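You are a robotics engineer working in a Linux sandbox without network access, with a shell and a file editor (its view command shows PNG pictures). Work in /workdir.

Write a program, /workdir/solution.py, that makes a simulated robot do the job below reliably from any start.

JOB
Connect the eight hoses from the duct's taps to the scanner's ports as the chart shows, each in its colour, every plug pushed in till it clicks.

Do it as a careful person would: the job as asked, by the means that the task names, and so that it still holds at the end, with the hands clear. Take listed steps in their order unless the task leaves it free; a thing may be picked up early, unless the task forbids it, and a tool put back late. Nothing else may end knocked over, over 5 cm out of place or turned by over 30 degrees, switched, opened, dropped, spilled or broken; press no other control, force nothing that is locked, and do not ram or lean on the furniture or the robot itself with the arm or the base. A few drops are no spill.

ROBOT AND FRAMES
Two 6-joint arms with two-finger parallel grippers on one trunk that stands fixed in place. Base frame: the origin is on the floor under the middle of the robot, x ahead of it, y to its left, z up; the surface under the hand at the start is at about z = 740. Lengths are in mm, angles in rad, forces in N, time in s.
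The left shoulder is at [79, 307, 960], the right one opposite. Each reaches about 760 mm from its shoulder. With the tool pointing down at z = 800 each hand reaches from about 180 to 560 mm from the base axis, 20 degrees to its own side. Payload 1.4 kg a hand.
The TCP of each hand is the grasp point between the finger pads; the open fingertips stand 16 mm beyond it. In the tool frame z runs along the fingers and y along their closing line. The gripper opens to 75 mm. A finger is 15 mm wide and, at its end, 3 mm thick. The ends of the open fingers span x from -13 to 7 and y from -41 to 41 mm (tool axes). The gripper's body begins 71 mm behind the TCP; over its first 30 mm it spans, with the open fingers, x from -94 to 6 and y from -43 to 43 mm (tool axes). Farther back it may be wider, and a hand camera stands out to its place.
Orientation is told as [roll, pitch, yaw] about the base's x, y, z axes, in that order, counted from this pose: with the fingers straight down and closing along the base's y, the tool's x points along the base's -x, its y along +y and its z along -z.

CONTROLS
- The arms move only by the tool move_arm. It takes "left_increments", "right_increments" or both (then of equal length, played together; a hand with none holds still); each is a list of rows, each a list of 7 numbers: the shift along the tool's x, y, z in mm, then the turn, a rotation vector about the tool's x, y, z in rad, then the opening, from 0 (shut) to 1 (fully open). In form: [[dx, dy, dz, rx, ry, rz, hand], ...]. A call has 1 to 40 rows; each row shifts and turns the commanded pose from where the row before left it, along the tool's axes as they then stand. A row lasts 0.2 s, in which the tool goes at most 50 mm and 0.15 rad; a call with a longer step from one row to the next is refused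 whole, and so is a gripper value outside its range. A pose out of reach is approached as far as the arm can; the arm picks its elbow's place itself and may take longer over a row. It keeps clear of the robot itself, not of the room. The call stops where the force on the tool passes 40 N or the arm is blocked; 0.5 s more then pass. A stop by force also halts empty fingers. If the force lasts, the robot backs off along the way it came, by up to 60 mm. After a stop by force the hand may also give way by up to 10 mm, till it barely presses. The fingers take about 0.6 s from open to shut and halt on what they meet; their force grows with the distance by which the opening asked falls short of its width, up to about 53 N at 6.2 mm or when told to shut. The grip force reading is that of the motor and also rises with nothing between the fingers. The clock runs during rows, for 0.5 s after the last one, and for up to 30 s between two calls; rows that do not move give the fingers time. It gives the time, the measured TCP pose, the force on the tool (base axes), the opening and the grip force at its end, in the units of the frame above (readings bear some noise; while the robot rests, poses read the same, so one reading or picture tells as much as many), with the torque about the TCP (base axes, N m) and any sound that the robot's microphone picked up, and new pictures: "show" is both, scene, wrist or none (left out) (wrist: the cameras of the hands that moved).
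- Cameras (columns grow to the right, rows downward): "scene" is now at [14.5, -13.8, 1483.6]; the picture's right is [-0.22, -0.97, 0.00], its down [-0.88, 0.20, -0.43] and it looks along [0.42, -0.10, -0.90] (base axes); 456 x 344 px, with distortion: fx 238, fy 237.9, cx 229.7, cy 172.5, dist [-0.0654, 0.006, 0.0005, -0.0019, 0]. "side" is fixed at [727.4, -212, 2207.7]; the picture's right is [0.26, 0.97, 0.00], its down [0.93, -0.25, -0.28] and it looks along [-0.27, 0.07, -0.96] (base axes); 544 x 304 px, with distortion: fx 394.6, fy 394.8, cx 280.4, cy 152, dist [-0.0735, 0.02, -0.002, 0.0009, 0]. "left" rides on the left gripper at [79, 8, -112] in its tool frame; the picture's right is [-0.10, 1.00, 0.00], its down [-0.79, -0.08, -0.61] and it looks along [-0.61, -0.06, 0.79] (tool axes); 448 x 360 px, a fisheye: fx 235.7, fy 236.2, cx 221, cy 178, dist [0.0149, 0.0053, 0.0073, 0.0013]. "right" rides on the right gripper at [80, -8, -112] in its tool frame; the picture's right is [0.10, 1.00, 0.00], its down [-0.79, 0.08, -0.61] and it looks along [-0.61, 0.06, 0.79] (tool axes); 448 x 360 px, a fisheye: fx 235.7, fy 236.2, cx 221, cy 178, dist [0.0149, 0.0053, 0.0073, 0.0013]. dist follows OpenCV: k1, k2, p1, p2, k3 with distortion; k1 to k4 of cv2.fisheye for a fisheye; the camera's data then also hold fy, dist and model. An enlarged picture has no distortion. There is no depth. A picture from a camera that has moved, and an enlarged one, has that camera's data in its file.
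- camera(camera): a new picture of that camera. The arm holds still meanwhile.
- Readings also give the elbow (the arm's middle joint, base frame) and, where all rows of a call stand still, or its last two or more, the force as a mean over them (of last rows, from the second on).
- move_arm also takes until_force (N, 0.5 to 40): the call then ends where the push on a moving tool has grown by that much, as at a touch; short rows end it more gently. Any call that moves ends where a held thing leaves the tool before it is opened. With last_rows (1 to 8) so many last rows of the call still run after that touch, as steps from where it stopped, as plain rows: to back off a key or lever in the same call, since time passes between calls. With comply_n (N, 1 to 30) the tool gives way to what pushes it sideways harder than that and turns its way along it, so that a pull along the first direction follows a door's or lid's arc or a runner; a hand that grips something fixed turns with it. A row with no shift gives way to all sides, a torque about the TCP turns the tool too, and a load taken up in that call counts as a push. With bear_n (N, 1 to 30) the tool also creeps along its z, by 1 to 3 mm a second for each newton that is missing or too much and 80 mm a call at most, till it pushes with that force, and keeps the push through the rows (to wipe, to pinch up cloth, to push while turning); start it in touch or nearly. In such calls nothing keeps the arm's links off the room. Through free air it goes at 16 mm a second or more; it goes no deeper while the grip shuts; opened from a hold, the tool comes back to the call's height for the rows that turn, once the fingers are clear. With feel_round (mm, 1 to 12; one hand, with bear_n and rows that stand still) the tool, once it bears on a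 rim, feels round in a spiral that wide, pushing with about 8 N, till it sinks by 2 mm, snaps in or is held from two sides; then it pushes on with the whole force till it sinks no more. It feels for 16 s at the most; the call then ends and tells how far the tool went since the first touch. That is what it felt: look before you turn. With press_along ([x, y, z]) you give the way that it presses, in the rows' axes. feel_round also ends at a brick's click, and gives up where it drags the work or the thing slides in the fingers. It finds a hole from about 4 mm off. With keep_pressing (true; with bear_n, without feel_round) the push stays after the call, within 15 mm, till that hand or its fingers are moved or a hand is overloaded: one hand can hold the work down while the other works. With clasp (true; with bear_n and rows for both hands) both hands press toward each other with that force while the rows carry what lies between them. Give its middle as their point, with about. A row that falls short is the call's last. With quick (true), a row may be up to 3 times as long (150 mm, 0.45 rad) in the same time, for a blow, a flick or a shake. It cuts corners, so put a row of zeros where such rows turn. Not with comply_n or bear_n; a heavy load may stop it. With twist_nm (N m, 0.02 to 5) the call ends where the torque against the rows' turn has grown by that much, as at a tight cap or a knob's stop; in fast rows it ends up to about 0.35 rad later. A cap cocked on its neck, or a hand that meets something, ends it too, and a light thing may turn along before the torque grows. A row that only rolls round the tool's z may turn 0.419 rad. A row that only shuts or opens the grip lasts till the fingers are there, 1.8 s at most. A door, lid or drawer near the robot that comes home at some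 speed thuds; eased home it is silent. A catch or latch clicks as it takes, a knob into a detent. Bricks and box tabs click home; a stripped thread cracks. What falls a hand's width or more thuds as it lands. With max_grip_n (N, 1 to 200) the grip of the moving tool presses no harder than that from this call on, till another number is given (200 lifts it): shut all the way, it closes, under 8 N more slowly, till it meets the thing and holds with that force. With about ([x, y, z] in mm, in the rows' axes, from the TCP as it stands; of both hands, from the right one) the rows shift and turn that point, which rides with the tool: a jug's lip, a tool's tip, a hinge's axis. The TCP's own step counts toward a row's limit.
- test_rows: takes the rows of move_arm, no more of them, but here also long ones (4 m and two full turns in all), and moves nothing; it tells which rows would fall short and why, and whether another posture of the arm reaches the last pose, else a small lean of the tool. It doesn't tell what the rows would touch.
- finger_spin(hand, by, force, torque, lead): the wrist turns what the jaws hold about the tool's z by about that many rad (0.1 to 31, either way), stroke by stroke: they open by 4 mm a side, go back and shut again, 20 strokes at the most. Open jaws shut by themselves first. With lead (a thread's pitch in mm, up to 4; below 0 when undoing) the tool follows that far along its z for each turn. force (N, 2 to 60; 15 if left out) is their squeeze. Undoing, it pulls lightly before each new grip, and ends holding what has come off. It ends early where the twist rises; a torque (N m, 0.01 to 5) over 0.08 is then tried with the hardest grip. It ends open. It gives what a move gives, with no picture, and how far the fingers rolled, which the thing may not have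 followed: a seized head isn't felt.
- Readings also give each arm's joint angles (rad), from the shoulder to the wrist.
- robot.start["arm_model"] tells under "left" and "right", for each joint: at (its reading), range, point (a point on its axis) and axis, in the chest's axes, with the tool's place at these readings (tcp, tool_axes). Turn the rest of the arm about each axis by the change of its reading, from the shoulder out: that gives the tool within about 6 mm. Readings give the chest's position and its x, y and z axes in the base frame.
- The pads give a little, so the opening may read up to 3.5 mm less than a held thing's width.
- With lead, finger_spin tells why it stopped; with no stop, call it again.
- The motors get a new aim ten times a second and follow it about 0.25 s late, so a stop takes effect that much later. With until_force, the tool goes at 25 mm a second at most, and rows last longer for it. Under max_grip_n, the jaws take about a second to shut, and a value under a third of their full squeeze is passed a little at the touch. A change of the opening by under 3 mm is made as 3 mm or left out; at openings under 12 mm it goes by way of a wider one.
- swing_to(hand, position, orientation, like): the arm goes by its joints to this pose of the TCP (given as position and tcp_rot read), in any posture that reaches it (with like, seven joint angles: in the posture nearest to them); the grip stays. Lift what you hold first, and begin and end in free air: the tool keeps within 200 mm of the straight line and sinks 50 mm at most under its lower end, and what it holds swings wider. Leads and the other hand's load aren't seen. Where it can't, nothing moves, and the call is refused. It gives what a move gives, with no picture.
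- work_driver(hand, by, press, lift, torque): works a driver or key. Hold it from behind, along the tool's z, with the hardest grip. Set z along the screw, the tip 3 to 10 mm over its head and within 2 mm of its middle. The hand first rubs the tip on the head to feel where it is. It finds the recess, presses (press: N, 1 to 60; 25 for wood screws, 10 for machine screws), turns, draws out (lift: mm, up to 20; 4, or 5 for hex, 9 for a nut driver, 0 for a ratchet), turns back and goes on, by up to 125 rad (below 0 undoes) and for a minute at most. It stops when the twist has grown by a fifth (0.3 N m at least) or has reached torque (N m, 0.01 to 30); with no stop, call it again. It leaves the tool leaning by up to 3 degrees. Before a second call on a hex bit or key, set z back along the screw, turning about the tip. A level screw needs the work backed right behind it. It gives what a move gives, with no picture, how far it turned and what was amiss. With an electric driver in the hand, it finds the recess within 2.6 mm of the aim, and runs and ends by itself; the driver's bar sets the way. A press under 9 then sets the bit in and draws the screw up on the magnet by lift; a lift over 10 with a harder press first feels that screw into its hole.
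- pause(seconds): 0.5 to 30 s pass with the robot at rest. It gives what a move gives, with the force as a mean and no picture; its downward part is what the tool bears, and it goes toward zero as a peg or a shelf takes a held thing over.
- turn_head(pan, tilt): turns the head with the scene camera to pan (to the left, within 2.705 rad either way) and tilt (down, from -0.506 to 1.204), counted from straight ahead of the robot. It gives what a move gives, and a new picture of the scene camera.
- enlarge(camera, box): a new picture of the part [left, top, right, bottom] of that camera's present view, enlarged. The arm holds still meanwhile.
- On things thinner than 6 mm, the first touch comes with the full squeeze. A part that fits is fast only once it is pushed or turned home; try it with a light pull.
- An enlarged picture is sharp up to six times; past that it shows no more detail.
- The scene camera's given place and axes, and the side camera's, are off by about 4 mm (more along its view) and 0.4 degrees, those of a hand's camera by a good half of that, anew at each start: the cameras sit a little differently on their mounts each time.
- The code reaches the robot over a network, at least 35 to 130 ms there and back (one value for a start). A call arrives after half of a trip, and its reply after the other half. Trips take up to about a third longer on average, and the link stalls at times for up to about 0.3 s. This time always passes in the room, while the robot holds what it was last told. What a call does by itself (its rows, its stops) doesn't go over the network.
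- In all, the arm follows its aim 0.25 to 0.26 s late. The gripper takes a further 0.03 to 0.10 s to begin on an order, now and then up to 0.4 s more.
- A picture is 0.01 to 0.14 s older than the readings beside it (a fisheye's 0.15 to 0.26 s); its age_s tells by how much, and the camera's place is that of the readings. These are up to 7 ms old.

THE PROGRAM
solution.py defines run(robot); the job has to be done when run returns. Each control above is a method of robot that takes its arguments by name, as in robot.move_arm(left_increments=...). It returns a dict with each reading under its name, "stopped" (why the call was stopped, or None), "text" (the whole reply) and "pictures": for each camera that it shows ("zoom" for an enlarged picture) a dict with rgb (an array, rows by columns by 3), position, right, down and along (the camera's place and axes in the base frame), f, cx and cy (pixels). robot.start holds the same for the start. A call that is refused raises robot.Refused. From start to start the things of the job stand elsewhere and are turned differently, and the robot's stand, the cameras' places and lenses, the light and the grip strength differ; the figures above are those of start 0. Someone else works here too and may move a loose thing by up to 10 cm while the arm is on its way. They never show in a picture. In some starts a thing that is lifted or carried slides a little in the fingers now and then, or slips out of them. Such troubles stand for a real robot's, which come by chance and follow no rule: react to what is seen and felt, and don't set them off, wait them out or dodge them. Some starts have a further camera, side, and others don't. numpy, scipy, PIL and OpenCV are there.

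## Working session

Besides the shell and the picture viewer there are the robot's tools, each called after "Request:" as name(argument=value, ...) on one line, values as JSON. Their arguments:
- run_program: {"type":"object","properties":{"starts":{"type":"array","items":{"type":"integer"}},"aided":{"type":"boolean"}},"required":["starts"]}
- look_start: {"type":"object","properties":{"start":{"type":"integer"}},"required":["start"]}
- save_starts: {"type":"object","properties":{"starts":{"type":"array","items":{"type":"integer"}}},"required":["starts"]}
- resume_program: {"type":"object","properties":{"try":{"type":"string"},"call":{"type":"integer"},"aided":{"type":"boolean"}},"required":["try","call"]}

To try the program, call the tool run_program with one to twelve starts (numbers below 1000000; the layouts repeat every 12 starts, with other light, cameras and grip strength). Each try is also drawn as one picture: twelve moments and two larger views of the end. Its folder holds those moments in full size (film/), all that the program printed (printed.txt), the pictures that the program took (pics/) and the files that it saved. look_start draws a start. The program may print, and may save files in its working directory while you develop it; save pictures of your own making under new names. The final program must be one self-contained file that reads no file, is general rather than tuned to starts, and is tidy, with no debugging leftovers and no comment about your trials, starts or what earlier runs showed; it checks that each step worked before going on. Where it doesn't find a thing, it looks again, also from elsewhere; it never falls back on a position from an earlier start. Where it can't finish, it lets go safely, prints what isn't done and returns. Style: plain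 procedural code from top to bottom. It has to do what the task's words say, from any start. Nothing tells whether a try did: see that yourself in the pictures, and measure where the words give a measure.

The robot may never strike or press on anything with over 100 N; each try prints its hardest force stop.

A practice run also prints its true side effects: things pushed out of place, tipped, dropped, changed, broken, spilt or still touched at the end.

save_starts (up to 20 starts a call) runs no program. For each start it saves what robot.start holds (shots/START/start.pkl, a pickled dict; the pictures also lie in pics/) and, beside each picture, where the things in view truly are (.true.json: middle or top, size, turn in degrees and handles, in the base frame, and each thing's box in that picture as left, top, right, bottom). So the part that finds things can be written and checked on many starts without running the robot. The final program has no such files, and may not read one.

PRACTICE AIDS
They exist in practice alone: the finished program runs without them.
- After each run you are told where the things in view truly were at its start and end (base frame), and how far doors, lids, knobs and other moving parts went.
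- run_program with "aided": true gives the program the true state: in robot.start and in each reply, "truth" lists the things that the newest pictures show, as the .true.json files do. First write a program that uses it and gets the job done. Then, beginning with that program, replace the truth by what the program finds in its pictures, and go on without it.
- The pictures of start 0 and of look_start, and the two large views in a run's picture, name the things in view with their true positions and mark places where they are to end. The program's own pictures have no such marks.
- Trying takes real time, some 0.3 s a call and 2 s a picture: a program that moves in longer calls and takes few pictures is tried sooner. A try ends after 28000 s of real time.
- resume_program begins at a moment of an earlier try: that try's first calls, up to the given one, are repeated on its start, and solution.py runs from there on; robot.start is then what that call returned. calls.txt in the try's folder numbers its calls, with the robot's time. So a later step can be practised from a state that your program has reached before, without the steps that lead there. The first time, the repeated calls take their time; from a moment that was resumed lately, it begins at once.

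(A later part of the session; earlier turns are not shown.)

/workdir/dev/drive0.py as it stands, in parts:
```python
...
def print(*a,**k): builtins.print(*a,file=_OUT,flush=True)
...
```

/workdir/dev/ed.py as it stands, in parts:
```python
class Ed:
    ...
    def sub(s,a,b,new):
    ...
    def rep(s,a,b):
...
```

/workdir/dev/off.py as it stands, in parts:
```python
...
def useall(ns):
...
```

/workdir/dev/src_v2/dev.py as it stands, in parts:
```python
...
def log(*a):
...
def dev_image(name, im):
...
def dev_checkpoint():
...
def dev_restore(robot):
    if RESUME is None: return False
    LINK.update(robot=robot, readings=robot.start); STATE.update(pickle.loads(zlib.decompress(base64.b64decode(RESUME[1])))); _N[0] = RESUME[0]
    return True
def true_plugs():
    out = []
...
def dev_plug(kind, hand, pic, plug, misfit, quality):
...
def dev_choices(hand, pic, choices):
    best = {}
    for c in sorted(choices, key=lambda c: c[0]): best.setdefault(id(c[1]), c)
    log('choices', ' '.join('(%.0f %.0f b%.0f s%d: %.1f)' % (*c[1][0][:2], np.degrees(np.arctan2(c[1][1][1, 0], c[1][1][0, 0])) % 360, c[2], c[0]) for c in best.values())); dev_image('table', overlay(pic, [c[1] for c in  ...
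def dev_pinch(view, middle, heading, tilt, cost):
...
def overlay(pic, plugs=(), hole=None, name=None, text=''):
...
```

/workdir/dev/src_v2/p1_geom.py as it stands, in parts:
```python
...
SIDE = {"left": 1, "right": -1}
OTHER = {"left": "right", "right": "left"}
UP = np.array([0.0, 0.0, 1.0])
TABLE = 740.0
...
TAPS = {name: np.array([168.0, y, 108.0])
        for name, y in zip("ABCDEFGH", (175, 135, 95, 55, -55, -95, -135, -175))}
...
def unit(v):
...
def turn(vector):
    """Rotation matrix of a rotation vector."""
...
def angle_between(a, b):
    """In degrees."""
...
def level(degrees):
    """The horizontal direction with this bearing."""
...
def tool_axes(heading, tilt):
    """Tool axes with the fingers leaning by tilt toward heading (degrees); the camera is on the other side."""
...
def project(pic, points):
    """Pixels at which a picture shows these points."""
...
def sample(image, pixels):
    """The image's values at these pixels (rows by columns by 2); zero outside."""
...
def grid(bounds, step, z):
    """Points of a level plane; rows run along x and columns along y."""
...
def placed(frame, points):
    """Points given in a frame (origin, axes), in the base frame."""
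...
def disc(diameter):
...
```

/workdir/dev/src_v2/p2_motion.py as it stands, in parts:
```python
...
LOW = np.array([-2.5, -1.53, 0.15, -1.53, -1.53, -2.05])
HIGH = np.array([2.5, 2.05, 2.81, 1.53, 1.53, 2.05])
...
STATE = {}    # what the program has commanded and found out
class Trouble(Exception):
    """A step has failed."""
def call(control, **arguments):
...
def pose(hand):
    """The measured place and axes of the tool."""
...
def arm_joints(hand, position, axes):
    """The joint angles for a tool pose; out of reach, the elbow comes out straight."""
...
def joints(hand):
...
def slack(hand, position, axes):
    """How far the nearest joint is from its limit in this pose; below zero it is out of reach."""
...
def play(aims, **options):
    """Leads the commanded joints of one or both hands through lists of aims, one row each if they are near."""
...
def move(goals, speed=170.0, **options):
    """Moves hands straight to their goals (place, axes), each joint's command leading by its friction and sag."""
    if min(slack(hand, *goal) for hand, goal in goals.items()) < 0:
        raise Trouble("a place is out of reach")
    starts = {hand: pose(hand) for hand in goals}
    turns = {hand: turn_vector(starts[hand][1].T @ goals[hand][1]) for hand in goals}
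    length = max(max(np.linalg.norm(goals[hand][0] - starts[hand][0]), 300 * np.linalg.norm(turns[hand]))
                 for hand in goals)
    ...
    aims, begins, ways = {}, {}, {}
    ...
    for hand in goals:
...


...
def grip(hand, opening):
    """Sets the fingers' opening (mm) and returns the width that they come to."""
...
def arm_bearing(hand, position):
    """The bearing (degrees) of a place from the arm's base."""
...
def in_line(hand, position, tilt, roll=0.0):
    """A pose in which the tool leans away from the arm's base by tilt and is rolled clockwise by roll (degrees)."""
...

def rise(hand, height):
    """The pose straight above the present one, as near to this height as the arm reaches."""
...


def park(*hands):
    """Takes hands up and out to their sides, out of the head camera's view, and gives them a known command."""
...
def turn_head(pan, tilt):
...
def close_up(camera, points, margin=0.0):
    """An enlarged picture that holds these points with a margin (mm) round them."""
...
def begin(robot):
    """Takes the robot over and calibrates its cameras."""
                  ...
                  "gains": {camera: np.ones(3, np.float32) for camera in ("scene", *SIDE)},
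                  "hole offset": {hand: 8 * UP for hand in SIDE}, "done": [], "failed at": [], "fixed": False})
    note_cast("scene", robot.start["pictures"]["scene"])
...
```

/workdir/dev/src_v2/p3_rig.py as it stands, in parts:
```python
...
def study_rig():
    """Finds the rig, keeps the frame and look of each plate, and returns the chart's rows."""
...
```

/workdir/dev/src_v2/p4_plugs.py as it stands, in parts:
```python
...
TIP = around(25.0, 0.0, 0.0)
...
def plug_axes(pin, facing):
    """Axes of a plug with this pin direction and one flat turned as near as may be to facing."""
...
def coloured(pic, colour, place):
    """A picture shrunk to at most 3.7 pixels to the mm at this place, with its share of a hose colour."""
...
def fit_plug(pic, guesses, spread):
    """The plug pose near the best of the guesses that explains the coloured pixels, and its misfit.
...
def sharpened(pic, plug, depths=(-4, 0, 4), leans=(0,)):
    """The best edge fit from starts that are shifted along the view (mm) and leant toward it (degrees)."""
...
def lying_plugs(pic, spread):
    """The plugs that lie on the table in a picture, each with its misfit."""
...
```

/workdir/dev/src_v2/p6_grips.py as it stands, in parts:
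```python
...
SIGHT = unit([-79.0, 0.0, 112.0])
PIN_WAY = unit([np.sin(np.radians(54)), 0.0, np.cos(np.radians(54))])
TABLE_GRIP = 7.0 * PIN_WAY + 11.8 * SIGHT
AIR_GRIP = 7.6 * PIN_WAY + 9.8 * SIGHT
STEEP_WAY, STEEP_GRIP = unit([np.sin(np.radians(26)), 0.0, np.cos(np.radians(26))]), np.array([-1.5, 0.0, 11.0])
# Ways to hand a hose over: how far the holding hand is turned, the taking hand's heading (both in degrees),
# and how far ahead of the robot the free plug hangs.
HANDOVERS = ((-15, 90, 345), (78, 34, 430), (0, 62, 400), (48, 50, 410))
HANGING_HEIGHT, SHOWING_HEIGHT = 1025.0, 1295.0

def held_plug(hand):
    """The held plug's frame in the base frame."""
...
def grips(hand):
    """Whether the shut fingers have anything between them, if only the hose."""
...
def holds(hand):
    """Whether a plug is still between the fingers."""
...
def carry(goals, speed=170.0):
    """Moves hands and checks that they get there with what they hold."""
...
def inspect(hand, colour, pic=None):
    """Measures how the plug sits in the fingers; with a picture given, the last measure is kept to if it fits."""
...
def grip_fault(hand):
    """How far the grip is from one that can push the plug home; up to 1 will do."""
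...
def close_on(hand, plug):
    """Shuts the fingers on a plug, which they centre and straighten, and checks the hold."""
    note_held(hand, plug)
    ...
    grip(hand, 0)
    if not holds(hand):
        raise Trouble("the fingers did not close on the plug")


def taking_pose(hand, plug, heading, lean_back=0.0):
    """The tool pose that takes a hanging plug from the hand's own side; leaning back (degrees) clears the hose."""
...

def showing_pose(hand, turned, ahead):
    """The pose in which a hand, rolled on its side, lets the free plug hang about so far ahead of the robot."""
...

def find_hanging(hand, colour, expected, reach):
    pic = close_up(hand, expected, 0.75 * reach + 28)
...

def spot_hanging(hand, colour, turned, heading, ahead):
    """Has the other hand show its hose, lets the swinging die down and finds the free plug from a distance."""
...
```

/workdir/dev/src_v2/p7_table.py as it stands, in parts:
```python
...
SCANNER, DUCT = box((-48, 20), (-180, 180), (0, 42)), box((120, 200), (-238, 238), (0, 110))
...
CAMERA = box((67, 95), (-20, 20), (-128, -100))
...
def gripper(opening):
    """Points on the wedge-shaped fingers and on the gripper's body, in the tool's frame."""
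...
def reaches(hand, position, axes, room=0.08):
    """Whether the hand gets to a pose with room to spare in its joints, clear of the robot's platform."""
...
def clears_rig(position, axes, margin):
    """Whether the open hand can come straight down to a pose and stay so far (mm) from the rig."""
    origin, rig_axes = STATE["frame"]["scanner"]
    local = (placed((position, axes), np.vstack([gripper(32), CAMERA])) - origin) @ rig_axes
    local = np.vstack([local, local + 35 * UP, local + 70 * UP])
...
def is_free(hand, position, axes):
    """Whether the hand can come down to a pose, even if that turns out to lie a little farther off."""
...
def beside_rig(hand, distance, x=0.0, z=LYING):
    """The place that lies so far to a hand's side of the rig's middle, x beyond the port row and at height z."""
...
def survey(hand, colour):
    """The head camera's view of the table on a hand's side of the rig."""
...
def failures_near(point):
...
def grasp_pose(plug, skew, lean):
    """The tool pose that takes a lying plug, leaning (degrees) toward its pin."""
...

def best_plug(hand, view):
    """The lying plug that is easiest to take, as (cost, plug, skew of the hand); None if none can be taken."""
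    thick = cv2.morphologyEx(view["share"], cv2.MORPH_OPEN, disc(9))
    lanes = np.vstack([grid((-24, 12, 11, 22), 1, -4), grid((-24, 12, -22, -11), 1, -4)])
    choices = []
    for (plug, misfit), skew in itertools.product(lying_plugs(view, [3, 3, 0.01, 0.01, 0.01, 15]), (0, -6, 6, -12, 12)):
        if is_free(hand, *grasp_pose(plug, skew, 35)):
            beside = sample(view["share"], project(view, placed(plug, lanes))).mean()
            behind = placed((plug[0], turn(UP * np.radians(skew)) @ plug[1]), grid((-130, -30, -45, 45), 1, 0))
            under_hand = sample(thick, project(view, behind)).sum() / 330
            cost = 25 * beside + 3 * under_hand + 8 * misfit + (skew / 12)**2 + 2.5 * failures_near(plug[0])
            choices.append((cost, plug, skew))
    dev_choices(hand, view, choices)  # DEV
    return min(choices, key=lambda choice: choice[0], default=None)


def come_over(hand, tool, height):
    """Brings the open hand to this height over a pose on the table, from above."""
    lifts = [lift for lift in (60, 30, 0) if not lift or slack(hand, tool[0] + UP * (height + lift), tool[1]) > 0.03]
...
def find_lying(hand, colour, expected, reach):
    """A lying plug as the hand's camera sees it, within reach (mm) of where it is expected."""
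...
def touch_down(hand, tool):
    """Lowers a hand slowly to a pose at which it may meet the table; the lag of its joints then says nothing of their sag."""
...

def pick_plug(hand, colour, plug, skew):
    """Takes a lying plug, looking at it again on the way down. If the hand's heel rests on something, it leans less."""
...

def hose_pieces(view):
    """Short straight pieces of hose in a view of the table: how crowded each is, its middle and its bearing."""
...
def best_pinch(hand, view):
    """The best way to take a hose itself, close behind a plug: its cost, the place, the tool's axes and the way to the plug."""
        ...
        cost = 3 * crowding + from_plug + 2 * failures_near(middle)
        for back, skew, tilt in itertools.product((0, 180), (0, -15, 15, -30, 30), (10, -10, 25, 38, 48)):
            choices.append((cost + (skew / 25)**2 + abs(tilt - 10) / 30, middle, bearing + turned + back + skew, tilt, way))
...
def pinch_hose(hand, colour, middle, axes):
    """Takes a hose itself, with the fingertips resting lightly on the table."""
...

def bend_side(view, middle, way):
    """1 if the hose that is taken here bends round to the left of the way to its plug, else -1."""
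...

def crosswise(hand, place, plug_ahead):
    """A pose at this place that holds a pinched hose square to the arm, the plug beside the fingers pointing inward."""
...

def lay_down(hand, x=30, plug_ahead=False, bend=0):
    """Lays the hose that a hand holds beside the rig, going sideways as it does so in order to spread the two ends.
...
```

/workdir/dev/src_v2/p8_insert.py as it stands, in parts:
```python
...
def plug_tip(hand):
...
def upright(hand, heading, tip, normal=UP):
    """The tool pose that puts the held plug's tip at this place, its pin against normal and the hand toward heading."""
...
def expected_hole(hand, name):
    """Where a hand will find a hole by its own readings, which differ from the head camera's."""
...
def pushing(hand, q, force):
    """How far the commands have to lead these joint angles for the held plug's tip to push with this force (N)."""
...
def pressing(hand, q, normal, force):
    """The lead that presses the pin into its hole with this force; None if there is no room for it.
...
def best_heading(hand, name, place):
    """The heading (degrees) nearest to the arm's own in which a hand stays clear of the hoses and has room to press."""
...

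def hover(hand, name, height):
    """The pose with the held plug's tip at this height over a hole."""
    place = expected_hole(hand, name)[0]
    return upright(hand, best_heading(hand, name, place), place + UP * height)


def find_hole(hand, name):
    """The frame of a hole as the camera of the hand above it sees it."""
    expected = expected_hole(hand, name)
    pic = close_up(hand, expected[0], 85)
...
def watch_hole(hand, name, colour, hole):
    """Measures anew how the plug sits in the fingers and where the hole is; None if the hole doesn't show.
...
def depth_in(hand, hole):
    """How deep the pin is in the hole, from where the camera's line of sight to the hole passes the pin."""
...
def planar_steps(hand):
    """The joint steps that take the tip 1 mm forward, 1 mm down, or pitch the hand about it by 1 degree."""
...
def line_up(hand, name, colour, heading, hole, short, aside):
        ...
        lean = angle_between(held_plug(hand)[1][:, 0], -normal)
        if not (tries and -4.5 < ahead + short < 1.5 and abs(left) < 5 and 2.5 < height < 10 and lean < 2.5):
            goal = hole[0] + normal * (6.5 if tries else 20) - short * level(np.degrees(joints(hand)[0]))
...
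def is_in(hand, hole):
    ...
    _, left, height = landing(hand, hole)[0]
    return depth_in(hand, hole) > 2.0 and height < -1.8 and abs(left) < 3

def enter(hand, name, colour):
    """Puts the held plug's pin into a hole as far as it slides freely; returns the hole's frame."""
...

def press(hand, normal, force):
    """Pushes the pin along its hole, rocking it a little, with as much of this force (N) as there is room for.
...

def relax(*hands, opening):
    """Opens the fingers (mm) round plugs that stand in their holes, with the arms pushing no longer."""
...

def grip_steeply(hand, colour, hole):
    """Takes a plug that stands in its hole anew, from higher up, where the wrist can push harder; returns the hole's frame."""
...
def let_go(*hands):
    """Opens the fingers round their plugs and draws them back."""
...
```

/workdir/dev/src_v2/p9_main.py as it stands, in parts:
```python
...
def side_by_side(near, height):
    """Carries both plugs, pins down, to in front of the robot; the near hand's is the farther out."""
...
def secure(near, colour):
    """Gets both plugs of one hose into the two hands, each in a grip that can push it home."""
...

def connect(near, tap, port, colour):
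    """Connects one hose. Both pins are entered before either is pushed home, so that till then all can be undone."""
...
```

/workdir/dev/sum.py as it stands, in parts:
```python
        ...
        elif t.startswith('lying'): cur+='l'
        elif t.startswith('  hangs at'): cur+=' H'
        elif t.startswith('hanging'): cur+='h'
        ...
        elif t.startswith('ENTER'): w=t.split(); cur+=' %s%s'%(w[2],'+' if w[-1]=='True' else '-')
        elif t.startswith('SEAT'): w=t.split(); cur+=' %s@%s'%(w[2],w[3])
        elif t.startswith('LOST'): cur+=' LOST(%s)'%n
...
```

```bash
cd /workdir; cat dev/ed.py; cat > tmp/e1.py <<'E'
exec(open('/workdir/dev/ed.py').read())
e=Ed('p6_grips.py')
e.sub('# Ways to hand a hose over','HANGING_HEIGHT, SHOWING','''# Ways to hand a hose over: the holding hand's heading and roll, the taking hand's heading (all in degrees),
# and how far ahead of the robot the free plug hangs.
HANDOVERS = ((87, 90, 90, 345), (87, -90, 62, 430), (60, -90, 80, 400),
             (-6, 90, 34, 430), (72, 90, 62, 400), (24, 90, 50, 410))
''')
e.sub('def showing_pose','def find_hanging','''def showing_pose(hand, way):
    """The pose in which a hand, rolled on its side, lets the free plug hang in front of the robot."""
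    heading, roll, _, ahead = way
    axes = tool_axes(-heading * SIDE[hand], 82) @ turn(UP * np.radians(roll * SIDE[hand]))
    return (ahead, 0, SHOWING_HEIGHT) + 90 * level((roll - heading) * SIDE[hand]), axes


def hang_out(hand, roll):
    """Raises a hose beside the rig, letting it swing round in front of the hand so that it hangs free of it."""
    (x, y, z), rolled = pose(hand)[0], np.degrees(joints(hand)[5])
    if z > SHOWING_HEIGHT - 40 and rolled * roll * SIDE[hand] > 0:
        return
    y = SIDE[hand] * max(SIDE[hand] * y, SIDE[hand] * beside_rig(hand, 330)[1])
    top = (430, y, SHOWING_HEIGHT - 10)
    if z > 1000:
        carry({hand: in_line(hand, top, 60, np.clip(rolled, -90, 90))})
    carry({hand: in_line(hand, (np.clip(x, 340, 440), y, 1060), 30)})
    carry({hand: in_line(hand, top, 60, roll * SIDE[hand])})


''')
e.sub('def spot_hanging',None,'''def spot_hanging(hand, colour, way):
    """Has the other hand show its hose, lets the swinging die down and finds the free plug from a distance."""
    _, roll, heading, ahead = way
    expected = np.array([ahead, 0.0, HANGING_HEIGHT])
    hang_out(OTHER[hand], roll)
    STATE["opening"][hand] = 1.0
    for shift in (0 * UP, -40 * UP, 70 * UP):
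        position, axes = taking_pose(hand, (expected + shift, plug_axes(-UP, level(0))), heading)
        carry({OTHER[hand]: showing_pose(OTHER[hand], way), hand: (position - 140 * axes @ SIGHT, axes)})
        call("pause", seconds=4)
        plug = find_hanging(hand, colour, expected, 130)
        if plug is not None:
            log("  hangs at", (plug[0] - expected).round(), way)  # DEV
            return plug[0], plug_axes(-UP, level(0))
    raise Trouble("the hanging plug is not in view")


def close_in(hand, colour, plug, heading):
    """Brings the open fingers round a hanging plug and returns its frame; None if the hose keeps it away from them."""
    lean_back = 0.0
    for standoff in (60, 24, 0, 0, 0, 0, 0, 0):
        position, axes = taking_pose(hand, plug, heading, lean_back)
        STATE["opening"][hand] = 1.0 if standoff > 30 else 42 / 75
        tool = position - standoff * axes @ SIGHT, axes
        if not (reaches(hand, position, axes, 0.02) and reaches(hand, *tool, 0.0)):
            return None
        if move({hand: tool}, 100 if standoff else 60)["stopped"]:
            return None
        expected = plug[0]
        plug = find_hanging(hand, colour, expected, 25 + standoff / 3) or find_hanging(hand, colour, expected, 70)
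        if plug is None:
            return None
        off, pin = pose(hand)[1].T @ (plug[0] - pose(hand)[0]) - AIR_GRIP, pose(hand)[1].T @ plug[1][:, 0]
        if standoff < 30 and off @ SIGHT > standoff + 24 - 2.5 * lean_back:
            return None
        if standoff:
            continue
        if abs(off @ PIN_WAY) < 2.6 and -5 < off @ SIGHT < 3.5 and abs(off[1]) < 7 and angle_between(pin, PIN_WAY) < 7.5:
            return plug
        if off @ SIGHT >= 3.5:
            lean_back = min(lean_back + 3, 6)
        call("pause", seconds=1.5)
    return None


def take_hanging(hand, colour):
    """Takes the plug that hangs under the other hand; if the hose's bend is in the way, it is met from another side."""
    for way in HANDOVERS:
        for _ in range(2):
            plug = close_in(hand, colour, spot_hanging(hand, colour, way), way[2])
            if plug is not None and close_on(hand, plug):
                inspect(hand, colour)
                if grip_fault(hand) < 0.95:
                    return
                log("NOTE poor grip %.2f" % grip_fault(hand))  # DEV
            relax(hand, opening=60)
            position, axes = pose(hand)
            backs = [position - back * unit(axes @ SIGHT * (1, 1, 0)) for back in (100, 70, 40, 0)]
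            carry({hand: (next(back for back in backs if slack(hand, back, axes) > 0 or back is backs[-1]), axes)})
            if plug is None:
                break
    raise Trouble("the hanging plug does not come between the fingers")


def hand_back(hand):
    """Leaves a hose to the other hand, letting go of the plug near where it is going to hang."""
    place = np.array([HANDOVERS[0][3], 15 * SIDE[hand], HANGING_HEIGHT])
    carry({OTHER[hand]: showing_pose(OTHER[hand], HANDOVERS[0]), hand: upright(hand, -75 * SIDE[hand], place)})
    let_go(hand)
''')
e.rep('''"""Shuts the fingers on a plug, which they centre and straighten, and checks the hold."""''','''"""Shuts the fingers on a plug, which they centre and straighten; returns whether they hold it."""''')
e.rep('''    if not holds(hand):
        raise Trouble("the fingers did not close on the plug")
''','''    return holds(hand)
''')
E
python3 tmp/e1.py; cat > tmp/t2.py <<'E'
import sys; sys.path.insert(0,'/workdir/dev')
from off import *
ns={}; useall(ns); globals().update({k:v for k,v in ns.items() if not k.startswith('__')})
for hand in SIDE:
    for way in HANDOVERS:
        p=showing_pose(hand,way); t=taking_pose(OTHER[hand],(np.array([way[3],0,1025.]),plug_axes(-UP,level(0))),way[2])
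        print(hand,way,p[0].round(),arm_joints(hand,*p),round(slack(hand,*p),2),'taker',round(slack(OTHER[hand],*t),2),round(slack(OTHER[hand],t[0]-140*t[1]@SIGHT,t[1]),2))
    print(arm_joints(hand,*in_line(hand,(430,300*SIDE[hand],1285),60,90*SIDE[hand])))
E
python3 tmp/t2.py
```

```text
class Ed:
    def __init__(s,f): s.f='/workdir/src/'+f; s.s=open(s.f).read()
    def sub(s,a,b,new):
        i=s.s.index(a); j=s.s.index(b,i) if b else len(s.s); s.s=s.s[:i]+new+s.s[j:]; s.save(); return s
    def rep(s,a,b):
        assert s.s.count(a)==1,(s.s.count(a),a); s.s=s.s.replace(a,b); s.save(); return s
    def save(s): open(s.f,'w').write(s.s)
left (87, 90, 90, 345) [ 435.    5. 1295.] [-0.39  0.14  0.94  0.57 -1.11 -1.86] 0.19 taker 0.78 0.33
left (87, -90, 62, 430) [ 340.   -5. 1295.] [-0.41  0.12  0.96  0.55 -1.09  1.3 ] 0.44 taker 1.1 0.91
left (60, -90, 80, 400) [ 322.  -45. 1295.] [-0.69 -0.15  1.27  0.35 -0.35  1.52] 0.53 taker 0.86 0.57
left (-6, 90, 34, 430) [ 421.   90. 1295.] [-0.93  0.08  1.01  0.5   1.02 -1.34] 0.51 taker 1.19 0.85
left (72, 90, 62, 400) [ 486.   28. 1295.] [-0.37  0.15  0.95  0.44 -0.87 -1.74] 0.31 taker 1.13 0.93
left (24, 90, 50, 410) [ 447.   82. 1295.] [-0.72 -0.12  1.25  0.34  0.3  -1.53] 0.52 taker 1.18 0.84
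[-0.19 -0.1   0.86  1.1   0.17 -1.47]
right (87, 90, 90, 345) [ 435.   -5. 1295.] [0.39 0.14 0.94 0.57 1.11 1.86] 0.19 taker 0.78 0.33
right (87, -90, 62, 430) [ 340.    5. 1295.] [ 0.41  0.12  0.96  0.55  1.09 -1.3 ] 0.44 taker 1.1 0.91
right (60, -90, 80, 400) [ 322.   45. 1295.] [ 0.69 -0.15  1.27  0.35  0.35 -1.52] 0.53 taker 0.86 0.57
right (-6, 90, 34, 430) [ 421.  -90. 1295.] [ 0.93  0.08  1.01  0.5  -1.02  1.34] 0.51 taker 1.19 0.85
right (72, 90, 62, 400) [ 486.  -28. 1295.] [0.37 0.15 0.95 0.44 0.87 1.74] 0.31 taker 1.13 0.93
right (24, 90, 50, 410) [ 447.  -82. 1295.] [ 0.72 -0.12  1.25  0.34 -0.3   1.53] 0.52 taker 1.18 0.84
[ 0.19 -0.1   0.86  1.1  -0.17  1.47]
```

```bash
cd /workdir; cat > tmp/e2.py <<'E'
exec(open('/workdir/dev/ed.py').read())
e=Ed('p6_grips.py')
e.rep("pose(hand)[0], np.degrees(joints(hand)[5])","pose(hand)[0], -np.degrees(joints(hand)[5])")
e.sub("            position, axes = pose(hand)\n            backs","            if plug is None:\n                break","""            carry({hand: shifted(hand, -100 * unit(pose(hand)[1] @ SIGHT * (1, 1, 0)))})
""")
e=Ed('p2_motion.py')
e.rep("""    if min(slack(hand, *goal) for hand, goal in goals.items()) < 0:
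""","""    if any(slack(hand, *goal) < min(0, slack(hand, *pose(hand))) for hand, goal in goals.items()):
""")
e.sub('def rise(','def park(','''def shifted(hand, way):
    """The present pose, shifted as far along this way as the arm reaches."""
    position, axes = pose(hand)
    shares = [share for share in np.linspace(0, 1, 21) if slack(hand, position + share * way, axes) > 0.05]
    return position + max(shares, default=0.0) * way, axes


def rise(hand, height):
    """The pose straight above the present one, as near to this height as the arm reaches."""
    return shifted(hand, UP * max(height - pose(hand)[0][2], 0))


''')
e.rep('''"done": [], "failed at": [], "fixed": False})''','''"done": [], "clicked": set(), "failed at": []})''')

e=Ed('p7_table.py')
e.rep("np.vstack([gripper(32), CAMERA])","np.vstack([gripper(36), CAMERA])")
e.sub('def best_plug','def come_over','''def best_plug(hand, view):
    """The easiest way to take a lying plug, as (cost, plug, skew of the hand, opening); None if none can be taken."""
    thick = cv2.morphologyEx(view["share"], cv2.MORPH_OPEN, disc(9))
    choices = []
    for (plug, misfit), skew in itertools.product(lying_plugs(view, [3, 3, 0.01, 0.01, 0.01, 15]), (0, -6, 6, -12, 12)):
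        if is_free(hand, *grasp_pose(plug, skew, 35)):
            behind = placed((plug[0], turn(UP * np.radians(skew)) @ plug[1]), grid((-130, -30, -45, 45), 1, 0))
            under_hand = sample(thick, project(view, behind)).sum() / 330
            cost = 3 * under_hand + 8 * misfit + (skew / 12)**2 + 2.5 * failures_near(plug[0])
            for opening in (33, 27):
                lane = grid((-24, 12, 11, opening / 2 + 10), 1, -4)
                beside = sample(view["share"], project(view, placed(plug, np.vstack([lane, lane * (1, -1, 1)])))).sum() / 37
                choices.append((cost + beside + (33 - opening) / 12, plug, skew, opening))
    dev_choices(hand, view, choices)  # DEV
    return min(choices, key=lambda choice: choice[0], default=None)


''')
e.sub('def pick_plug','def hose_pieces','''def pick_plug(hand, colour, plug, skew, opening):
    """Takes a lying plug, looking at it again on the way down. If the hand comes to rest on something, it leans less."""
    STATE["opening"][hand] = 50 / 75
    come_over(hand, grasp_pose(plug, skew, 35), 70)
    plug = find_lying(hand, colour, plug, 34)
    STATE["opening"][hand] = opening / 75
    lean, correction = 35, np.zeros(3)
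    for tries in range(5):
        position, axes = grasp_pose(plug, skew, lean)
        if not clears_rig(position, axes, -5):
            raise Trouble("the plug lies too near the rig")
        carry({hand: (position + correction + 20 * UP, axes)}, 100)
        if tries:
            touch_down(hand, (position + correction, axes))
        plug = find_lying(hand, colour, plug, 16)
        off, pin = pose(hand)[1].T @ (plug[0] - pose(hand)[0]) - TABLE_GRIP, pose(hand)[1].T @ plug[1][:, 0]
        if abs(off @ PIN_WAY) < 3.3 + 0.3 * tries and abs(off[1]) < opening / 2 - 8 and off @ SIGHT < 3.2 + 0.4 * tries:
            if close_on(hand, plug):
                return
            raise Trouble("the fingers did not close on the plug")
        if tries:
            correction += 0.7 * (position - pose(hand)[0]) * (1, 1, 0)
            lean = max(lean - 3 * (off @ SIGHT > 3.5), 28)
        else:
            lean = np.clip(np.degrees(np.arctan2(pin[0], pin[2])) - 20, 28, 39)
        while lean > 33 and not reaches(hand, *grasp_pose(plug, skew, lean), 0.04):
            lean -= 1
    raise Trouble("the fingers do not get down to the plug")


''')
e.rep("(10, -10, 25, 38, 48)","(10, -10, 25, 38)")
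e.sub('def bend_side','def crosswise','''def joined_to(view, middle):
    """The coloured patch in a view of the table to which a point belongs."""
    labels = cv2.connectedComponents((view["share"] > 0.5).astype(np.uint8))[1]
    label = labels[tuple(np.round(project(view, middle)).astype(int)[::-1])]
    return ((labels == label) & (labels > 0)).astype(np.float32)


def bend_side(view, middle, way):
    """1 if the hose that is taken here bends round to the left of the way to its plug, else -1."""
    behind = grid((-100, -10, -50, 50), 1, 0)
    seen = sample(joined_to(view, middle), project(view, placed((middle, plug_axes(way, UP)), behind)))
    return 1 if (seen * behind[..., 1]).sum() > 0 else -1


''')
e.sub('def lay_down',None,'''def lay_down(hand, plug_ahead=False, bend=0):
    """Lays the hose that a hand holds beside the rig, going sideways as it does so in order to spread the two ends.

    A hose that is still low down is first drawn out from the rig.
    """
    STATE["held"].pop(hand, None)
    distance, x = STATE["free spot"][hand]
    aside = SIDE[hand] * bend
    first = beside_rig(hand, distance, x, 850) if pose(hand)[0][2] < 850 else beside_rig(hand, 350, x, 1220)
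    for place in (first, beside_rig(hand, distance - 40, x + 90 * aside, 990), beside_rig(hand, distance, x - 30 * aside, 778)):
        move({hand: crosswise(hand, place, plug_ahead)}, 140)
    grip(hand, 45)
    move({hand: rise(hand, 900)})


def free_spot(hand, view, middle):
    """Where the hose that is taken here is best laid down again: how far to the side, and how far beyond the port row."""
    own = joined_to(view, middle)
    others = view["share"] * (1 - own * (own.sum() < 3000))

    def cost(spot):
        place, plug = beside_rig(hand, *spot), beside_rig(hand, spot[0] - 90, spot[1])
        covered = [sample(others, project(view, area)).sum()
                   for area in (place + grid((-75, 75, -110, 110), 1, 0), plug + grid((-60, 60, -45, 45), 1, 0))]
        return covered[0] + 2 * covered[1] + 4 * np.linalg.norm((plug - (380, 300 * SIDE[hand], 0))[:2])
    return min(itertools.product((385, 420, 455), range(20, 201, 20)), key=cost)


def pick_up(near, colour):
    """Picks a hose of this colour up by a plug or, if no plug lies well, lays a hose anew."""
    park(*SIDE)
    for hand in (near, OTHER[near]):
        view = survey(hand, colour)
        plug = best_plug(hand, view)
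        pinch = best_pinch(hand, view) if plug is None or plug[0] > 5 else None
        if pinch is not None and (plug is None or pinch[0] + 4 < plug[0]):
            _, middle, axes, way = pinch
            STATE["failed at"].append(middle)
            STATE["free spot"][hand] = free_spot(hand, view, middle)
            log("spot", STATE["free spot"][hand], bend_side(view, middle, way))  # DEV
            pinch_hose(hand, colour, middle, axes)
            lay_down(hand, way @ axes[:, 0] < 0, bend_side(view, middle, way))
            return
        if plug is not None:
            STATE["failed at"].append(plug[1][0])
            STATE["free spot"][hand] = free_spot(hand, view, plug[1][0])
            pick_plug(hand, colour, *plug[1:])
            carry({hand: rise(hand, pose(hand)[0][2] + 110)}, 100)
            inspect(hand, colour)
            STATE["failed at"].clear()
            return
    raise Trouble(f"no {colour} hose can be taken")
''')
e=Ed('p2_motion.py')
e.rep('''"done": [], "clicked": set(), "failed at": []})''','''"free spot": {hand: (420, 60) for hand in SIDE},
                  "done": [], "clicked": set(), "failed at": []})''')

e=Ed('p8_insert.py')
e.sub('def hover','def find_hole','''def hover(hand, name, height):
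    """The pose with the held plug's tip at this height over a hole, or as near to that as the arm reaches."""
    place = expected_hole(hand, name)[0]
    position, axes = upright(hand, best_heading(hand, name, place), place + UP * height)
    nearer = [position - back * level(arm_bearing(hand, position)) for back in range(0, 100, 10)]
    return next((place for place in nearer if slack(hand, place, axes) > 0.1), position), axes


''')
e.rep('''        if not (tries and -4.5 <''','''        if tries > 4 and height > 12:
            raise Trouble("the hand is held back")
        if not (tries and -4.5 <''')
e.rep("depth_in(hand, hole) > 2.0 and height < -1.8","depth_in(hand, hole) > 2.3 and height < -1.8")
e.sub('def press(','def relax','''def press(hand, name, normal, force):
    """Pushes the pin along its hole, rocking it a little, with as much of this force (N) as there is room for.

    Notes a click, and returns the force.
    """
    rest = joints(hand) + STATE["sag"][hand]
    for force in range(force, 0, -2):
        lead = pressing(hand, rest, normal, force)
        if lead is not None:
            rock = 2.5 * planar_steps(hand)[2]
            leads = [lead / 2, lead, lead + rock, lead - rock, lead + rock, lead - rock, lead / 2, lead / 30, lead / 30]
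            log("  press", force)  # DEV
            if "snap" in play({hand: [np.clip(rest + lead, LOW, HIGH) for lead in leads]}, quick=True)["text"]:
                STATE["clicked"].add(name)
            return force
    return 0


def start_in(hand, name, colour, hole):
    """Pushes an entered pin through the hole's seal, entering it anew if it only stood on the rim; returns the hole's frame."""
    for tries in range(3):
        if tries:
            carry({hand: rise(hand, pose(hand)[0][2] + 50)}, 60)
            hole = enter(hand, name, colour)
        for force in (14, 20):
            press(hand, name, hole[1][:, 2], force)
            hole = watch_hole(hand, name, colour, hole) or hole
            log("SEAL", hand, name, force, depth_in(hand, hole))  # DEV
            if name in STATE["clicked"] or depth_in(hand, hole) > 5.5:
                return hole
            if depth_in(hand, hole) < 2.3:
                break
    raise Trouble(f"the pin does not go into hole {name}")


def pull_out(hand):
    """Draws a pin that is not yet home straight out of its hole."""
    rest, height = joints(hand) + STATE["sag"][hand], plug_tip(hand)[2]
    for force in (6, 10, 14, 18, 24, 30):
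        lead = pushing(hand, rest, -force * held_plug(hand)[1][:, 0])
        play({hand: [np.clip(rest + lead, LOW, HIGH)]}, quick=True)
        log("  pull", force, plug_tip(hand)[2] - height)  # DEV
        if plug_tip(hand)[2] > height + 12:
            return


''')
e.sub('def grip_steeply',None,'''def grip_steeply(hand, colour, plug, facing):
    """Takes a plug that stands in its hole anew, from higher up, where the wrist can push harder."""
    relax(hand, opening=29)
    for _ in range(4):
        axes = plug_axes(plug[1][:, 0], facing) @ plug_axes(STEEP_WAY, SIGHT).T
        move({hand: (plug[0] - axes @ STEEP_GRIP, axes)}, 70)
        pic = close_up(hand, placed(plug, [0.7 * TIP, -0.8 * TIP]), 14)
        plug, misfit = fit_plug(coloured(pic, colour, plug[0]), [plug], [5, 5, 3, 0.1, 1, 1])
        plug, quality = sharpened(pic, plug)
        dev_plug("standing", hand, pic, plug, misfit, quality)  # DEV
        off = abs(pose(hand)[1].T @ (plug[0] - pose(hand)[0]) - STEEP_GRIP)
        if misfit > 0.4 or (off < (2.5, 3, 3)).all():
            break
    if misfit > 0.4 or (off > 6).any() or not close_on(hand, plug):
        raise Trouble("the fingers do not get round the plug in its hole")
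    inspect(hand, colour)


def seat(hand, name, colour, hole):
    """Pushes a plug that stands in its hole till it clicks, first as it is held and then, if need be, in a steeper grip."""
    depth, facing = 7.5, unit(pose(hand)[1][:, 2] * (1, 1, 0))
    for rounds, forces in enumerate([(28, 34, 40), (32, 38, 44, 50)] + [(38, 44, 50, 50)] * 3):
        try:
            if rounds and name not in STATE["clicked"]:
                axes = plug_axes(-hole[1][:, 2], facing)
                grip_steeply(hand, colour, (hole[0] - axes @ (TIP - (depth, 0, 0)), axes), facing)
                hole = placed(held_plug(hand), TIP - (depth, 0, 0)), hole[1]
            for force in forces:
                if name in STATE["clicked"] or not holds(hand):
                    break
                pushed = press(hand, name, hole[1][:, 2], force)
                if name not in STATE["clicked"]:
                    hole = watch_hole(hand, name, colour, hole) or hole
                    depth = depth_in(hand, hole)
                    log("  depth", depth)  # DEV
                    if depth > 12.1:
                        STATE["clicked"].add(name)
                        log("NOTE no click heard")  # DEV
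                    elif not rounds and (pushed < force or grip_fault(hand) > 1.3):
                        break
                if name in STATE["clicked"]: log("SEAT", hand, name, "%d%s" % (pushed, "s" * rounds))  # DEV
        except Trouble as trouble:
            log("TROUBLE", trouble)  # DEV
            print(f"hole {name}: {trouble}")
            let_go(hand)


def let_go(hand):
    """Opens the fingers round their plug and draws them back."""
    relax(hand, opening=26)
    position, axes = pose(hand)
    ways = [UP * 20 - back * axes @ SIGHT for back in (36, 24, 12)]
    move({hand: shifted(hand, next((way for way in ways if reaches(hand, position + way, axes, 0.02)), UP * 20))}, 100)
''')
e.sub('def relax','def grip_steeply','''def relax(hand, opening):
    """Opens the fingers (mm), with the arm pushing no longer."""
    STATE["held"].pop(hand, None)
    STATE["opening"][hand] = opening / 75
    play({hand: [joints(hand) + STATE["sag"][hand]] * 3})
    STATE["aim"][hand] = joints(hand) + STATE["sag"][hand]


''')

e=Ed('p9_main.py')
e.sub('def connect(',None,'''def start_both(near, holes, colour):
    """Puts both plugs of a hose into their holes so far that they stand by themselves; returns the holes' frames.

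    Both pins are entered before either is pushed, so that a failure is easily undone.
    """
    secure(near, colour)
    dev_checkpoint()  # DEV
    for heights in ((130, 170), (55, 55)):
        carry({hand: hover(hand, name, height) for (hand, name), height in zip(holes.items(), heights)})
    frames = {hand: enter(hand, name, colour) for hand, name in holes.items()}
    for hand, name in holes.items():
        frames[hand] = start_in(hand, name, colour, frames[hand])
        STATE["in seal"].append(hand)
    STATE["in seal"].clear()
    return frames


def recover(near, colour, keep):
    """After a failed step: frees the hands, except that one which holds a plug may keep it."""
    holding = [hand for hand in (near, OTHER[near]) if holds(hand)]
    while STATE["in seal"]:
        if STATE["in seal"][-1] in holding:
            pull_out(STATE["in seal"][-1])
        STATE["in seal"].pop()
    aloft = holding or [hand for hand in (near, OTHER[near]) if grips(hand) and pose(hand)[0][2] > TABLE + 45][:1]
    for hand in SIDE:
        if hand not in aloft and STATE["opening"][hand] == 0:
            relax(hand, opening=40)
    move({hand: rise(hand, 1040 if aloft else 900) for hand in SIDE}, 100)
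    if len(aloft) == 2:
        aloft.sort(key=grip_fault)
        side_by_side(near, 1020)
        hand_back(aloft[1])
    if aloft:
        park(OTHER[aloft[0]])
        if not (holding and keep):
            lay_down(aloft[0])


def connect(tap, port, colour):
    """Tries to connect one hose, beginning anew when a step fails; ends with both hands free."""
    near = "left" if TAPS[tap][1] > 0 else "right"
    holes = {near: tap, OTHER[near]: port}
    for attempt in range(14):
        try:
            if attempt:
                recover(near, colour, keep=attempt % 3 and attempt < 11)
            if attempt < 11:
                log("======", (tap, port, colour)); dev_checkpoint()  # DEV
                frames = start_both(near, holes, colour)
                break
            return
        except Trouble as trouble:
            log("TROUBLE", trouble)  # DEV
            print(f"{colour} hose from {tap} to {port}: {trouble}")
    else:
        return
    STATE["done"].append((tap, port, colour))
    for hand, name in holes.items():
        seat(hand, name, colour, frames[hand])
        let_go(hand)
        move({hand: rise(hand, 980)})
        if hand == near:
            move({hand: shifted(hand, 150 * level(90 * SIDE[hand]))})


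def run(robot):
    if not dev_restore(robot):  # DEV
        begin(robot)
        park(*SIDE)
        STATE["chart"] = sorted(study_rig(), key=lambda row: (row[2] != "red", abs(TAPS[row[0]][1])))
    for row in STATE["chart"]:
        if row not in STATE["done"]:
            connect(*row)
    park(*SIDE)
    print(len(STATE["done"]), "done", len(STATE["clicked"]), "clicked")
    turn_head(0, 0.95); dev_image("end", overlay(close_up("scene", placed(STATE["frame"]["scanner"], np.r_[SCANNER, DUCT]), 20)))
''')
e=Ed('p2_motion.py')
e.rep('''"done": [], "clicked": set(), "failed at": []})''','''"done": [], "in seal": [], "clicked": set(), "failed at": []})''')
e=Ed('dev.py')
e.rep("    return True\n","    for k, v in {'free spot': {h: (420, 60) for h in SIDE}, 'in seal': [], 'clicked': set()}.items(): STATE.setdefault(k, v)\n    return True\n")
e.rep("'(%.0f %.0f b%.0f s%d: %.1f)' % (*c[1][0][:2], np.degrees(np.arctan2(c[1][1][1, 0], c[1][1][0, 0])) % 360, c[2], c[0])","'(%.0f %.0f b%.0f s%d o%d: %.1f)' % (*c[1][0][:2], np.degrees(np.arctan2(c[1][1][1, 0], c[1][1][0, 0])) % 360, c[2], c[3], c[0])")
E
python3 tmp/e2.py; grep -n "hold_up\|\"fixed\"" src/*.py; python3 - <<'E'
s=open('/workdir/dev/sum.py').read()
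s=s.replace("        elif t.startswith('SEAT')","        elif t.startswith('SEAL'): w=t.split(); cur+=' %s:%s/%.1f'%(w[2],w[3],float(w[4])) if (w[3]!='14' or float(w[4])<5.5) else ''\n        elif t.startswith('SEAT')")
s=s.replace("cur+=' H'","cur+=' H'+('' if '(87, 90' in t else re.search(r'\\((-?\\d+, -?)',t).group(1).replace(', ',''))")
open('/workdir/dev/sum.py','w').write(s)
E
python3 dev/build.py -r 042_start6 504
```

```text
1804 lines
```

Request:
resume_program(try="042_start6", call=504, aided=true)

```text
start 6: the program ran to its end; ended at 1433 s after 375 calls; force stops 1, the hardest at 40 N; side effects: none; picture: runs/043_start6/film.png
truly, at the start (base frame, mm): red test hose middle [303.0, 443.0, 744.0]; red hose plug middle [297.0, 340.0, 747.0], turned -171.0 degrees; red hose plug middle [339.0, 346.0, 747.0], turned -171.0 degrees; red test hose middle [426.0, 326.0, 744.0]; red hose plug middle [461.0, 230.0, 747.0], turned -148.0 degrees; red hose plug middle [497.0, 252.0, 747.0], turned -148.0 degrees; red test hose middle [488.0, 448.0, 744.0]; red hose plug middle [476.0, 346.0, 747.0], turned -175.0 degrees; red hose plug middle [517.0, 350.0, 747.0], turned -175.0 degrees; red test hose middle [574.0, 366.0, 744.0]; red hose plug middle [599.0, 266.0, 747.0], turned -154.0 degrees; red hose plug middle [637.0, 285.0, 747.0], turned -154.0 degrees; blue test hose middle [320.0, -392.0, 745.0]; blue hose plug middle [304.0, -290.0, 747.0], turned -2.0 degrees; blue hose plug middle [349.0, -293.0, 747.0], turned -4.0 degrees; blue test hose middle [367.0, -350.0, 744.0]
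truly, at the end (base frame, mm): red test hose middle [474.0, 109.0, 865.0]; red hose plug middle [387.0, 155.0, 790.0], turned -18.0 degrees; red hose plug middle [555.0, 105.0, 856.0], turned 42.0 degrees; red test hose middle [456.0, 186.0, 909.0]; red hose plug middle [555.0, 185.0, 856.0], turned 50.0 degrees; red hose plug middle [387.0, 197.0, 790.0], turned -63.0 degrees; red test hose middle [464.0, 87.0, 903.0]; red hose plug middle [555.0, 145.0, 856.0], turned 59.0 degrees; red hose plug middle [387.0, 29.0, 790.0], turned -59.0 degrees; red test hose middle [466.0, 163.0, 904.0]; red hose plug middle [555.0, 225.0, 856.0], turned 69.0 degrees; red hose plug middle [387.0, 113.0, 790.0], turned -64.0 degrees; blue test hose middle [460.0, -26.0, 908.0]; blue hose plug middle [554.0, -5.0, 856.0], turned 138.0 degrees; blue hose plug middle [387.0, -55.0, 790.0], turned -114.0 degrees; blue test hose middle [466.0, 19.0, 903.0]
blue hose from G to 8: the hanging plug does not come between the fingers
blue hose from G to 8: the hanging plug does not come between the fingers
8 done 4 clicked
```

```bash
cd /workdir; python3 dev/sum.py runs/043_start6; awk '$1<=640' runs/043_start6/out.txt | cut -c1-150 | grep -v "pin .* dep 1[0-9][0-9]\.[0-9] th XX" | head -70
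```

```text
## runs/043_start6
504 G8:h Hhhhhh H87-hhh H60-hh H-6hhhhhh H72hhhh H24hhhhh !586[the hanging plug does not come between the fingers]
589 G8:h Hhh H87-hhhhh H60-hh H-6hhhhhh H72hhhh H24hhh !664[the hanging plug does not come between the fingers]
667 G8:h Hhh H87-hhhhh H60-hh H-6hhhhhhhh f0.7/0.9 G+ 8+ G@28 8@28
769 H6: S P(3.4) Slllh Hhhhhh f0.34/0.42 H+ 6+ H@28 6@28
 504  758.2 ====== ('G', '8', 'blue')
 504  758.2 checkpoint
 507  765.0 hanging l [ 331.   -5. 1013.] pin 21.0 y -14.9 dep 155.2 th 61.1 side -31.5 roll 17 mis 0.05 q 0.00 w 75.0
 507  765.0   hangs at [-14.  -5. -12.] (87, 90, 90, 345)
 509  767.5 hanging l [ 330.  -15. 1014.] pin 8.4 y -1.0 dep 78.6 th 62.1 side -30.7 roll -12 mis 0.06 q 0.86 w 75.0
 511  771.4 hanging l [ 328.  -15. 1014.] pin 8.4 y 0.5 dep 34.7 th 54.2 side -0.3 roll -9 mis 0.06 q 0.89 w 42.0
 513  774.0 hanging l [ 331.  -39. 1011.] pin 6.7 y 5.4 dep 32.6 th 54.2 side 2.4 roll -12 mis 0.07 q 0.80 w 42.0
 516  778.5 hanging l [ 337.  -63. 1014.] pin -1.8 y 0.6 dep 33.5 th 53.7 side 0.6 roll -11 mis 0.09 q 0.82 w 42.0
 524  802.2 hanging l [ 435.    0. 1075.] pin -38.8 y 6.5 dep 150.5 th 53.0 side -28.5 roll -25 mis 0.06 q 0.00 w 75.0
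 524  802.2   hangs at [ 5.  0. 50.] (87, -90, 62, 430)
 526  805.0 hanging l [ 432.    3. 1074.] pin 8.6 y -0.8 dep 67.4 th 66.9 side -28.2 roll -23 mis 0.04 q 0.88 w 75.0
 528  808.9 hanging l [ 432.    2. 1073.] pin 9.8 y -0.1 dep 34.9 th 56.1 side -3.8 roll -24 mis 0.08 q 0.75 w 42.0
 533  819.4 hanging l [ 399.    1. 1071.] pin -34.3 y -1.0 dep 148.2 th 60.4 side -28.0 roll -29 mis 0.06 q 0.00 w 75.0
 533  819.4   hangs at [-1.  1. 46.] (60, -90, 80, 400)
 535  821.9 hanging l [ 398.    3. 1071.] pin 7.7 y 1.7 dep 67.1 th 71.6 side -25.4 roll 28 mis 0.04 q 0.93 w 75.0
 543  843.9 hanging l [ 437.   27. 1020.] pin 19.6 y 28.5 dep 139.2 th 65.4 side 32.4 roll -20 mis 0.06 q 0.00 w 75.0
 543  843.9   hangs at [ 7. 27. -5.] (-6, 90, 34, 430)
 545  848.8 hanging l [ 436.   13. 1014.] pin 11.0 y -12.9 dep 79.0 th 62.1 side 31.9 roll 16 mis 0.03 q 0.89 w 75.0
 547  852.9 hanging l [ 434.   11. 1014.] pin 6.0 y -0.8 dep 33.0 th 54.5 side 0.2 roll 12 mis 0.04 q 0.88 w 42.0
 549  855.5 hanging l [ 446.    7. 1014.] pin 7.9 y 2.2 dep 20.7 th 56.6 side -1.1 roll 14 mis 0.05 q 0.91 w 42.0
 552  859.7 hanging l [ 459.    3. 1017.] pin 8.3 y 4.3 dep 23.0 th 56.4 side -0.4 roll 17 mis 0.06 q 0.87 w 42.0
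 555  864.0 hanging l [ 476.   -0. 1016.] pin 9.6 y 7.9 dep 25.0 th 54.9 side 5.3 roll 21 mis 0.09 q 0.78 w 42.0
 560  875.7 hanging l [ 391.   23. 1015.] pin 17.2 y 1.6 dep 127.5 th 35.4 side -14.2 roll -25 mis 0.15 q 0.00 w 75.0
 560  875.7   hangs at [ -9.  23. -10.] (72, 90, 62, 400)
 562  878.4 hanging l [ 395.    8. 1012.] pin 11.7 y -3.2 dep 86.6 th 84.8 side -13.3 roll -6 mis 0.04 q 0.92 w 75.0
 564  882.5 hanging l [ 397.    4. 1009.] pin 7.8 y 1.8 dep 38.8 th 53.8 side 0.1 roll 1 mis 0.05 q 0.86 w 42.0
 567  885.2 hanging l [ 421.  -36. 1001.] pin -7.6 y 3.9 dep 53.9 th 48.7 side 7.5 roll 22 mis 0.07 q 0.00 w 42.0
 572  897.0 hanging l [ 395.   28. 1015.] pin 20.3 y 9.8 dep 119.1 th 41.1 side 16.5 roll 14 mis 0.15 q 0.00 w 75.0
 572  897.0   hangs at [-15.  28. -10.] (24, 90, 50, 410)
 574  900.0 hanging l [ 410.   13. 1012.] pin 9.4 y 3.9 dep 92.7 th 71.2 side 18.9 roll -14 mis 0.10 q 0.73 w 75.0
 576  903.6 hanging l [ 410.   13. 1012.] pin 7.0 y 0.4 dep 34.2 th 66.0 side 0.8 roll -5 mis 0.04 q 0.84 w 42.0
 578  906.8 hanging l [ 418.    4. 1009.] pin 4.2 y -1.6 dep 23.0 th 54.2 side 0.0 roll -3 mis 0.14 q 0.84 w 42.0
 581  911.2 hanging l [ 423.   -8. 1007.] pin 4.3 y -4.9 dep 21.3 th 57.0 side -2.0 roll -3 mis 0.10 q 0.86 w 42.0
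 584  915.7 hanging l [ 431.  -21. 1004.] pin 3.9 y -3.2 dep 22.9 th 56.7 side -1.7 roll 0 mis 0.11 q 0.84 w 42.0
 586  919.5 TROUBLE the hanging plug does not come between the fingers
 589  928.2   parked left [-1.  4. -3. -5.  3.  5.]
 589  928.2 ====== ('G', '8', 'blue')
 589  928.2 checkpoint
 592  938.6 hanging l [ 335.   14. 1010.] pin 23.2 y -10.7 dep 136.5 th 61.2 side -29.7 roll 30 mis 0.05 q 0.00 w 75.0
 592  938.6   hangs at [-10.  14. -15.] (87, 90, 90, 345)
 594  940.8 hanging l [ 336.    8. 1011.] pin 10.6 y 0.4 dep 74.1 th 68.5 side -28.7 roll -23 mis 0.05 q 0.89 w 75.0
 602  964.6 hanging l [ 429.    4. 1067.] pin -31.8 y 1.3 dep 143.9 th 55.8 side -29.2 roll 16 mis 0.05 q 0.00 w 75.0
 602  964.6   hangs at [-1.  4. 42.] (87, -90, 62, 430)
 604  967.5 hanging l [ 429.    6. 1067.] pin 6.9 y 1.3 dep 68.2 th 61.5 side -29.2 roll -12 mis 0.05 q 0.88 w 75.0
 606  971.4 hanging l [ 429.    7. 1066.] pin 10.2 y 0.8 dep 34.8 th 54.2 side 0.3 roll -9 mis 0.05 q 0.87 w 42.0
 608  974.1 hanging l [ 436.  -15. 1063.] pin 11.0 y -0.8 dep 31.5 th 58.1 side 1.1 roll -18 mis 0.05 q 0.90 w 42.0
 611  978.5 hanging l [ 447.  -37. 1058.] pin 8.5 y 3.2 dep 35.8 th 59.9 side 5.5 roll -28 mis 0.05 q 0.89 w 42.0
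 616  988.9 hanging l [ 399.   11. 1067.] pin -33.5 y -1.2 dep 138.6 th 51.6 side -29.7 roll -25 mis 0.07 q 0.00 w 75.0
 616  988.9   hangs at [-1. 11. 42.] (60, -90, 80, 400)
 618  991.3 hanging l [ 397.    8. 1068.] pin 10.0 y 0.5 dep 73.1 th 67.9 side -27.7 roll -25 mis 0.04 q 0.91 w 75.0
 626 1013.5 hanging l [ 440.   15. 1016.] pin 20.1 y 19.9 dep 149.1 th 55.7 side 32.6 roll -29 mis 0.05 q 0.00 w 75.0
 626 1013.5   hangs at [10. 15. -9.] (-6, 90, 34, 430)
 628 1017.4 hanging l [ 442.   14. 1014.] pin 10.9 y -0.4 dep 72.9 th 60.3 side 32.2 roll 12 mis 0.04 q 0.89 w 75.0
 630 1021.4 hanging l [ 440.   12. 1015.] pin 8.4 y -2.4 dep 33.0 th 54.0 side -0.1 roll 9 mis 0.05 q 0.85 w 42.0
 632 1023.8 hanging l [ 448.    9. 1015.] pin 7.0 y 1.8 dep 19.3 th 55.6 side -0.6 roll 10 mis 0.05 q 0.92 w 42.0
 635 1028.1 hanging l [ 459.    6. 1017.] pin 8.0 y 3.4 dep 20.8 th 56.0 side -0.2 roll 18 mis 0.06 q 0.85 w 42.0
 638 1032.6 hanging l [ 469.    0. 1014.] pin 7.5 y 1.5 dep 20.5 th 55.9 side 1.0 roll 16 mis 0.06 q 0.85 w 42.0
```

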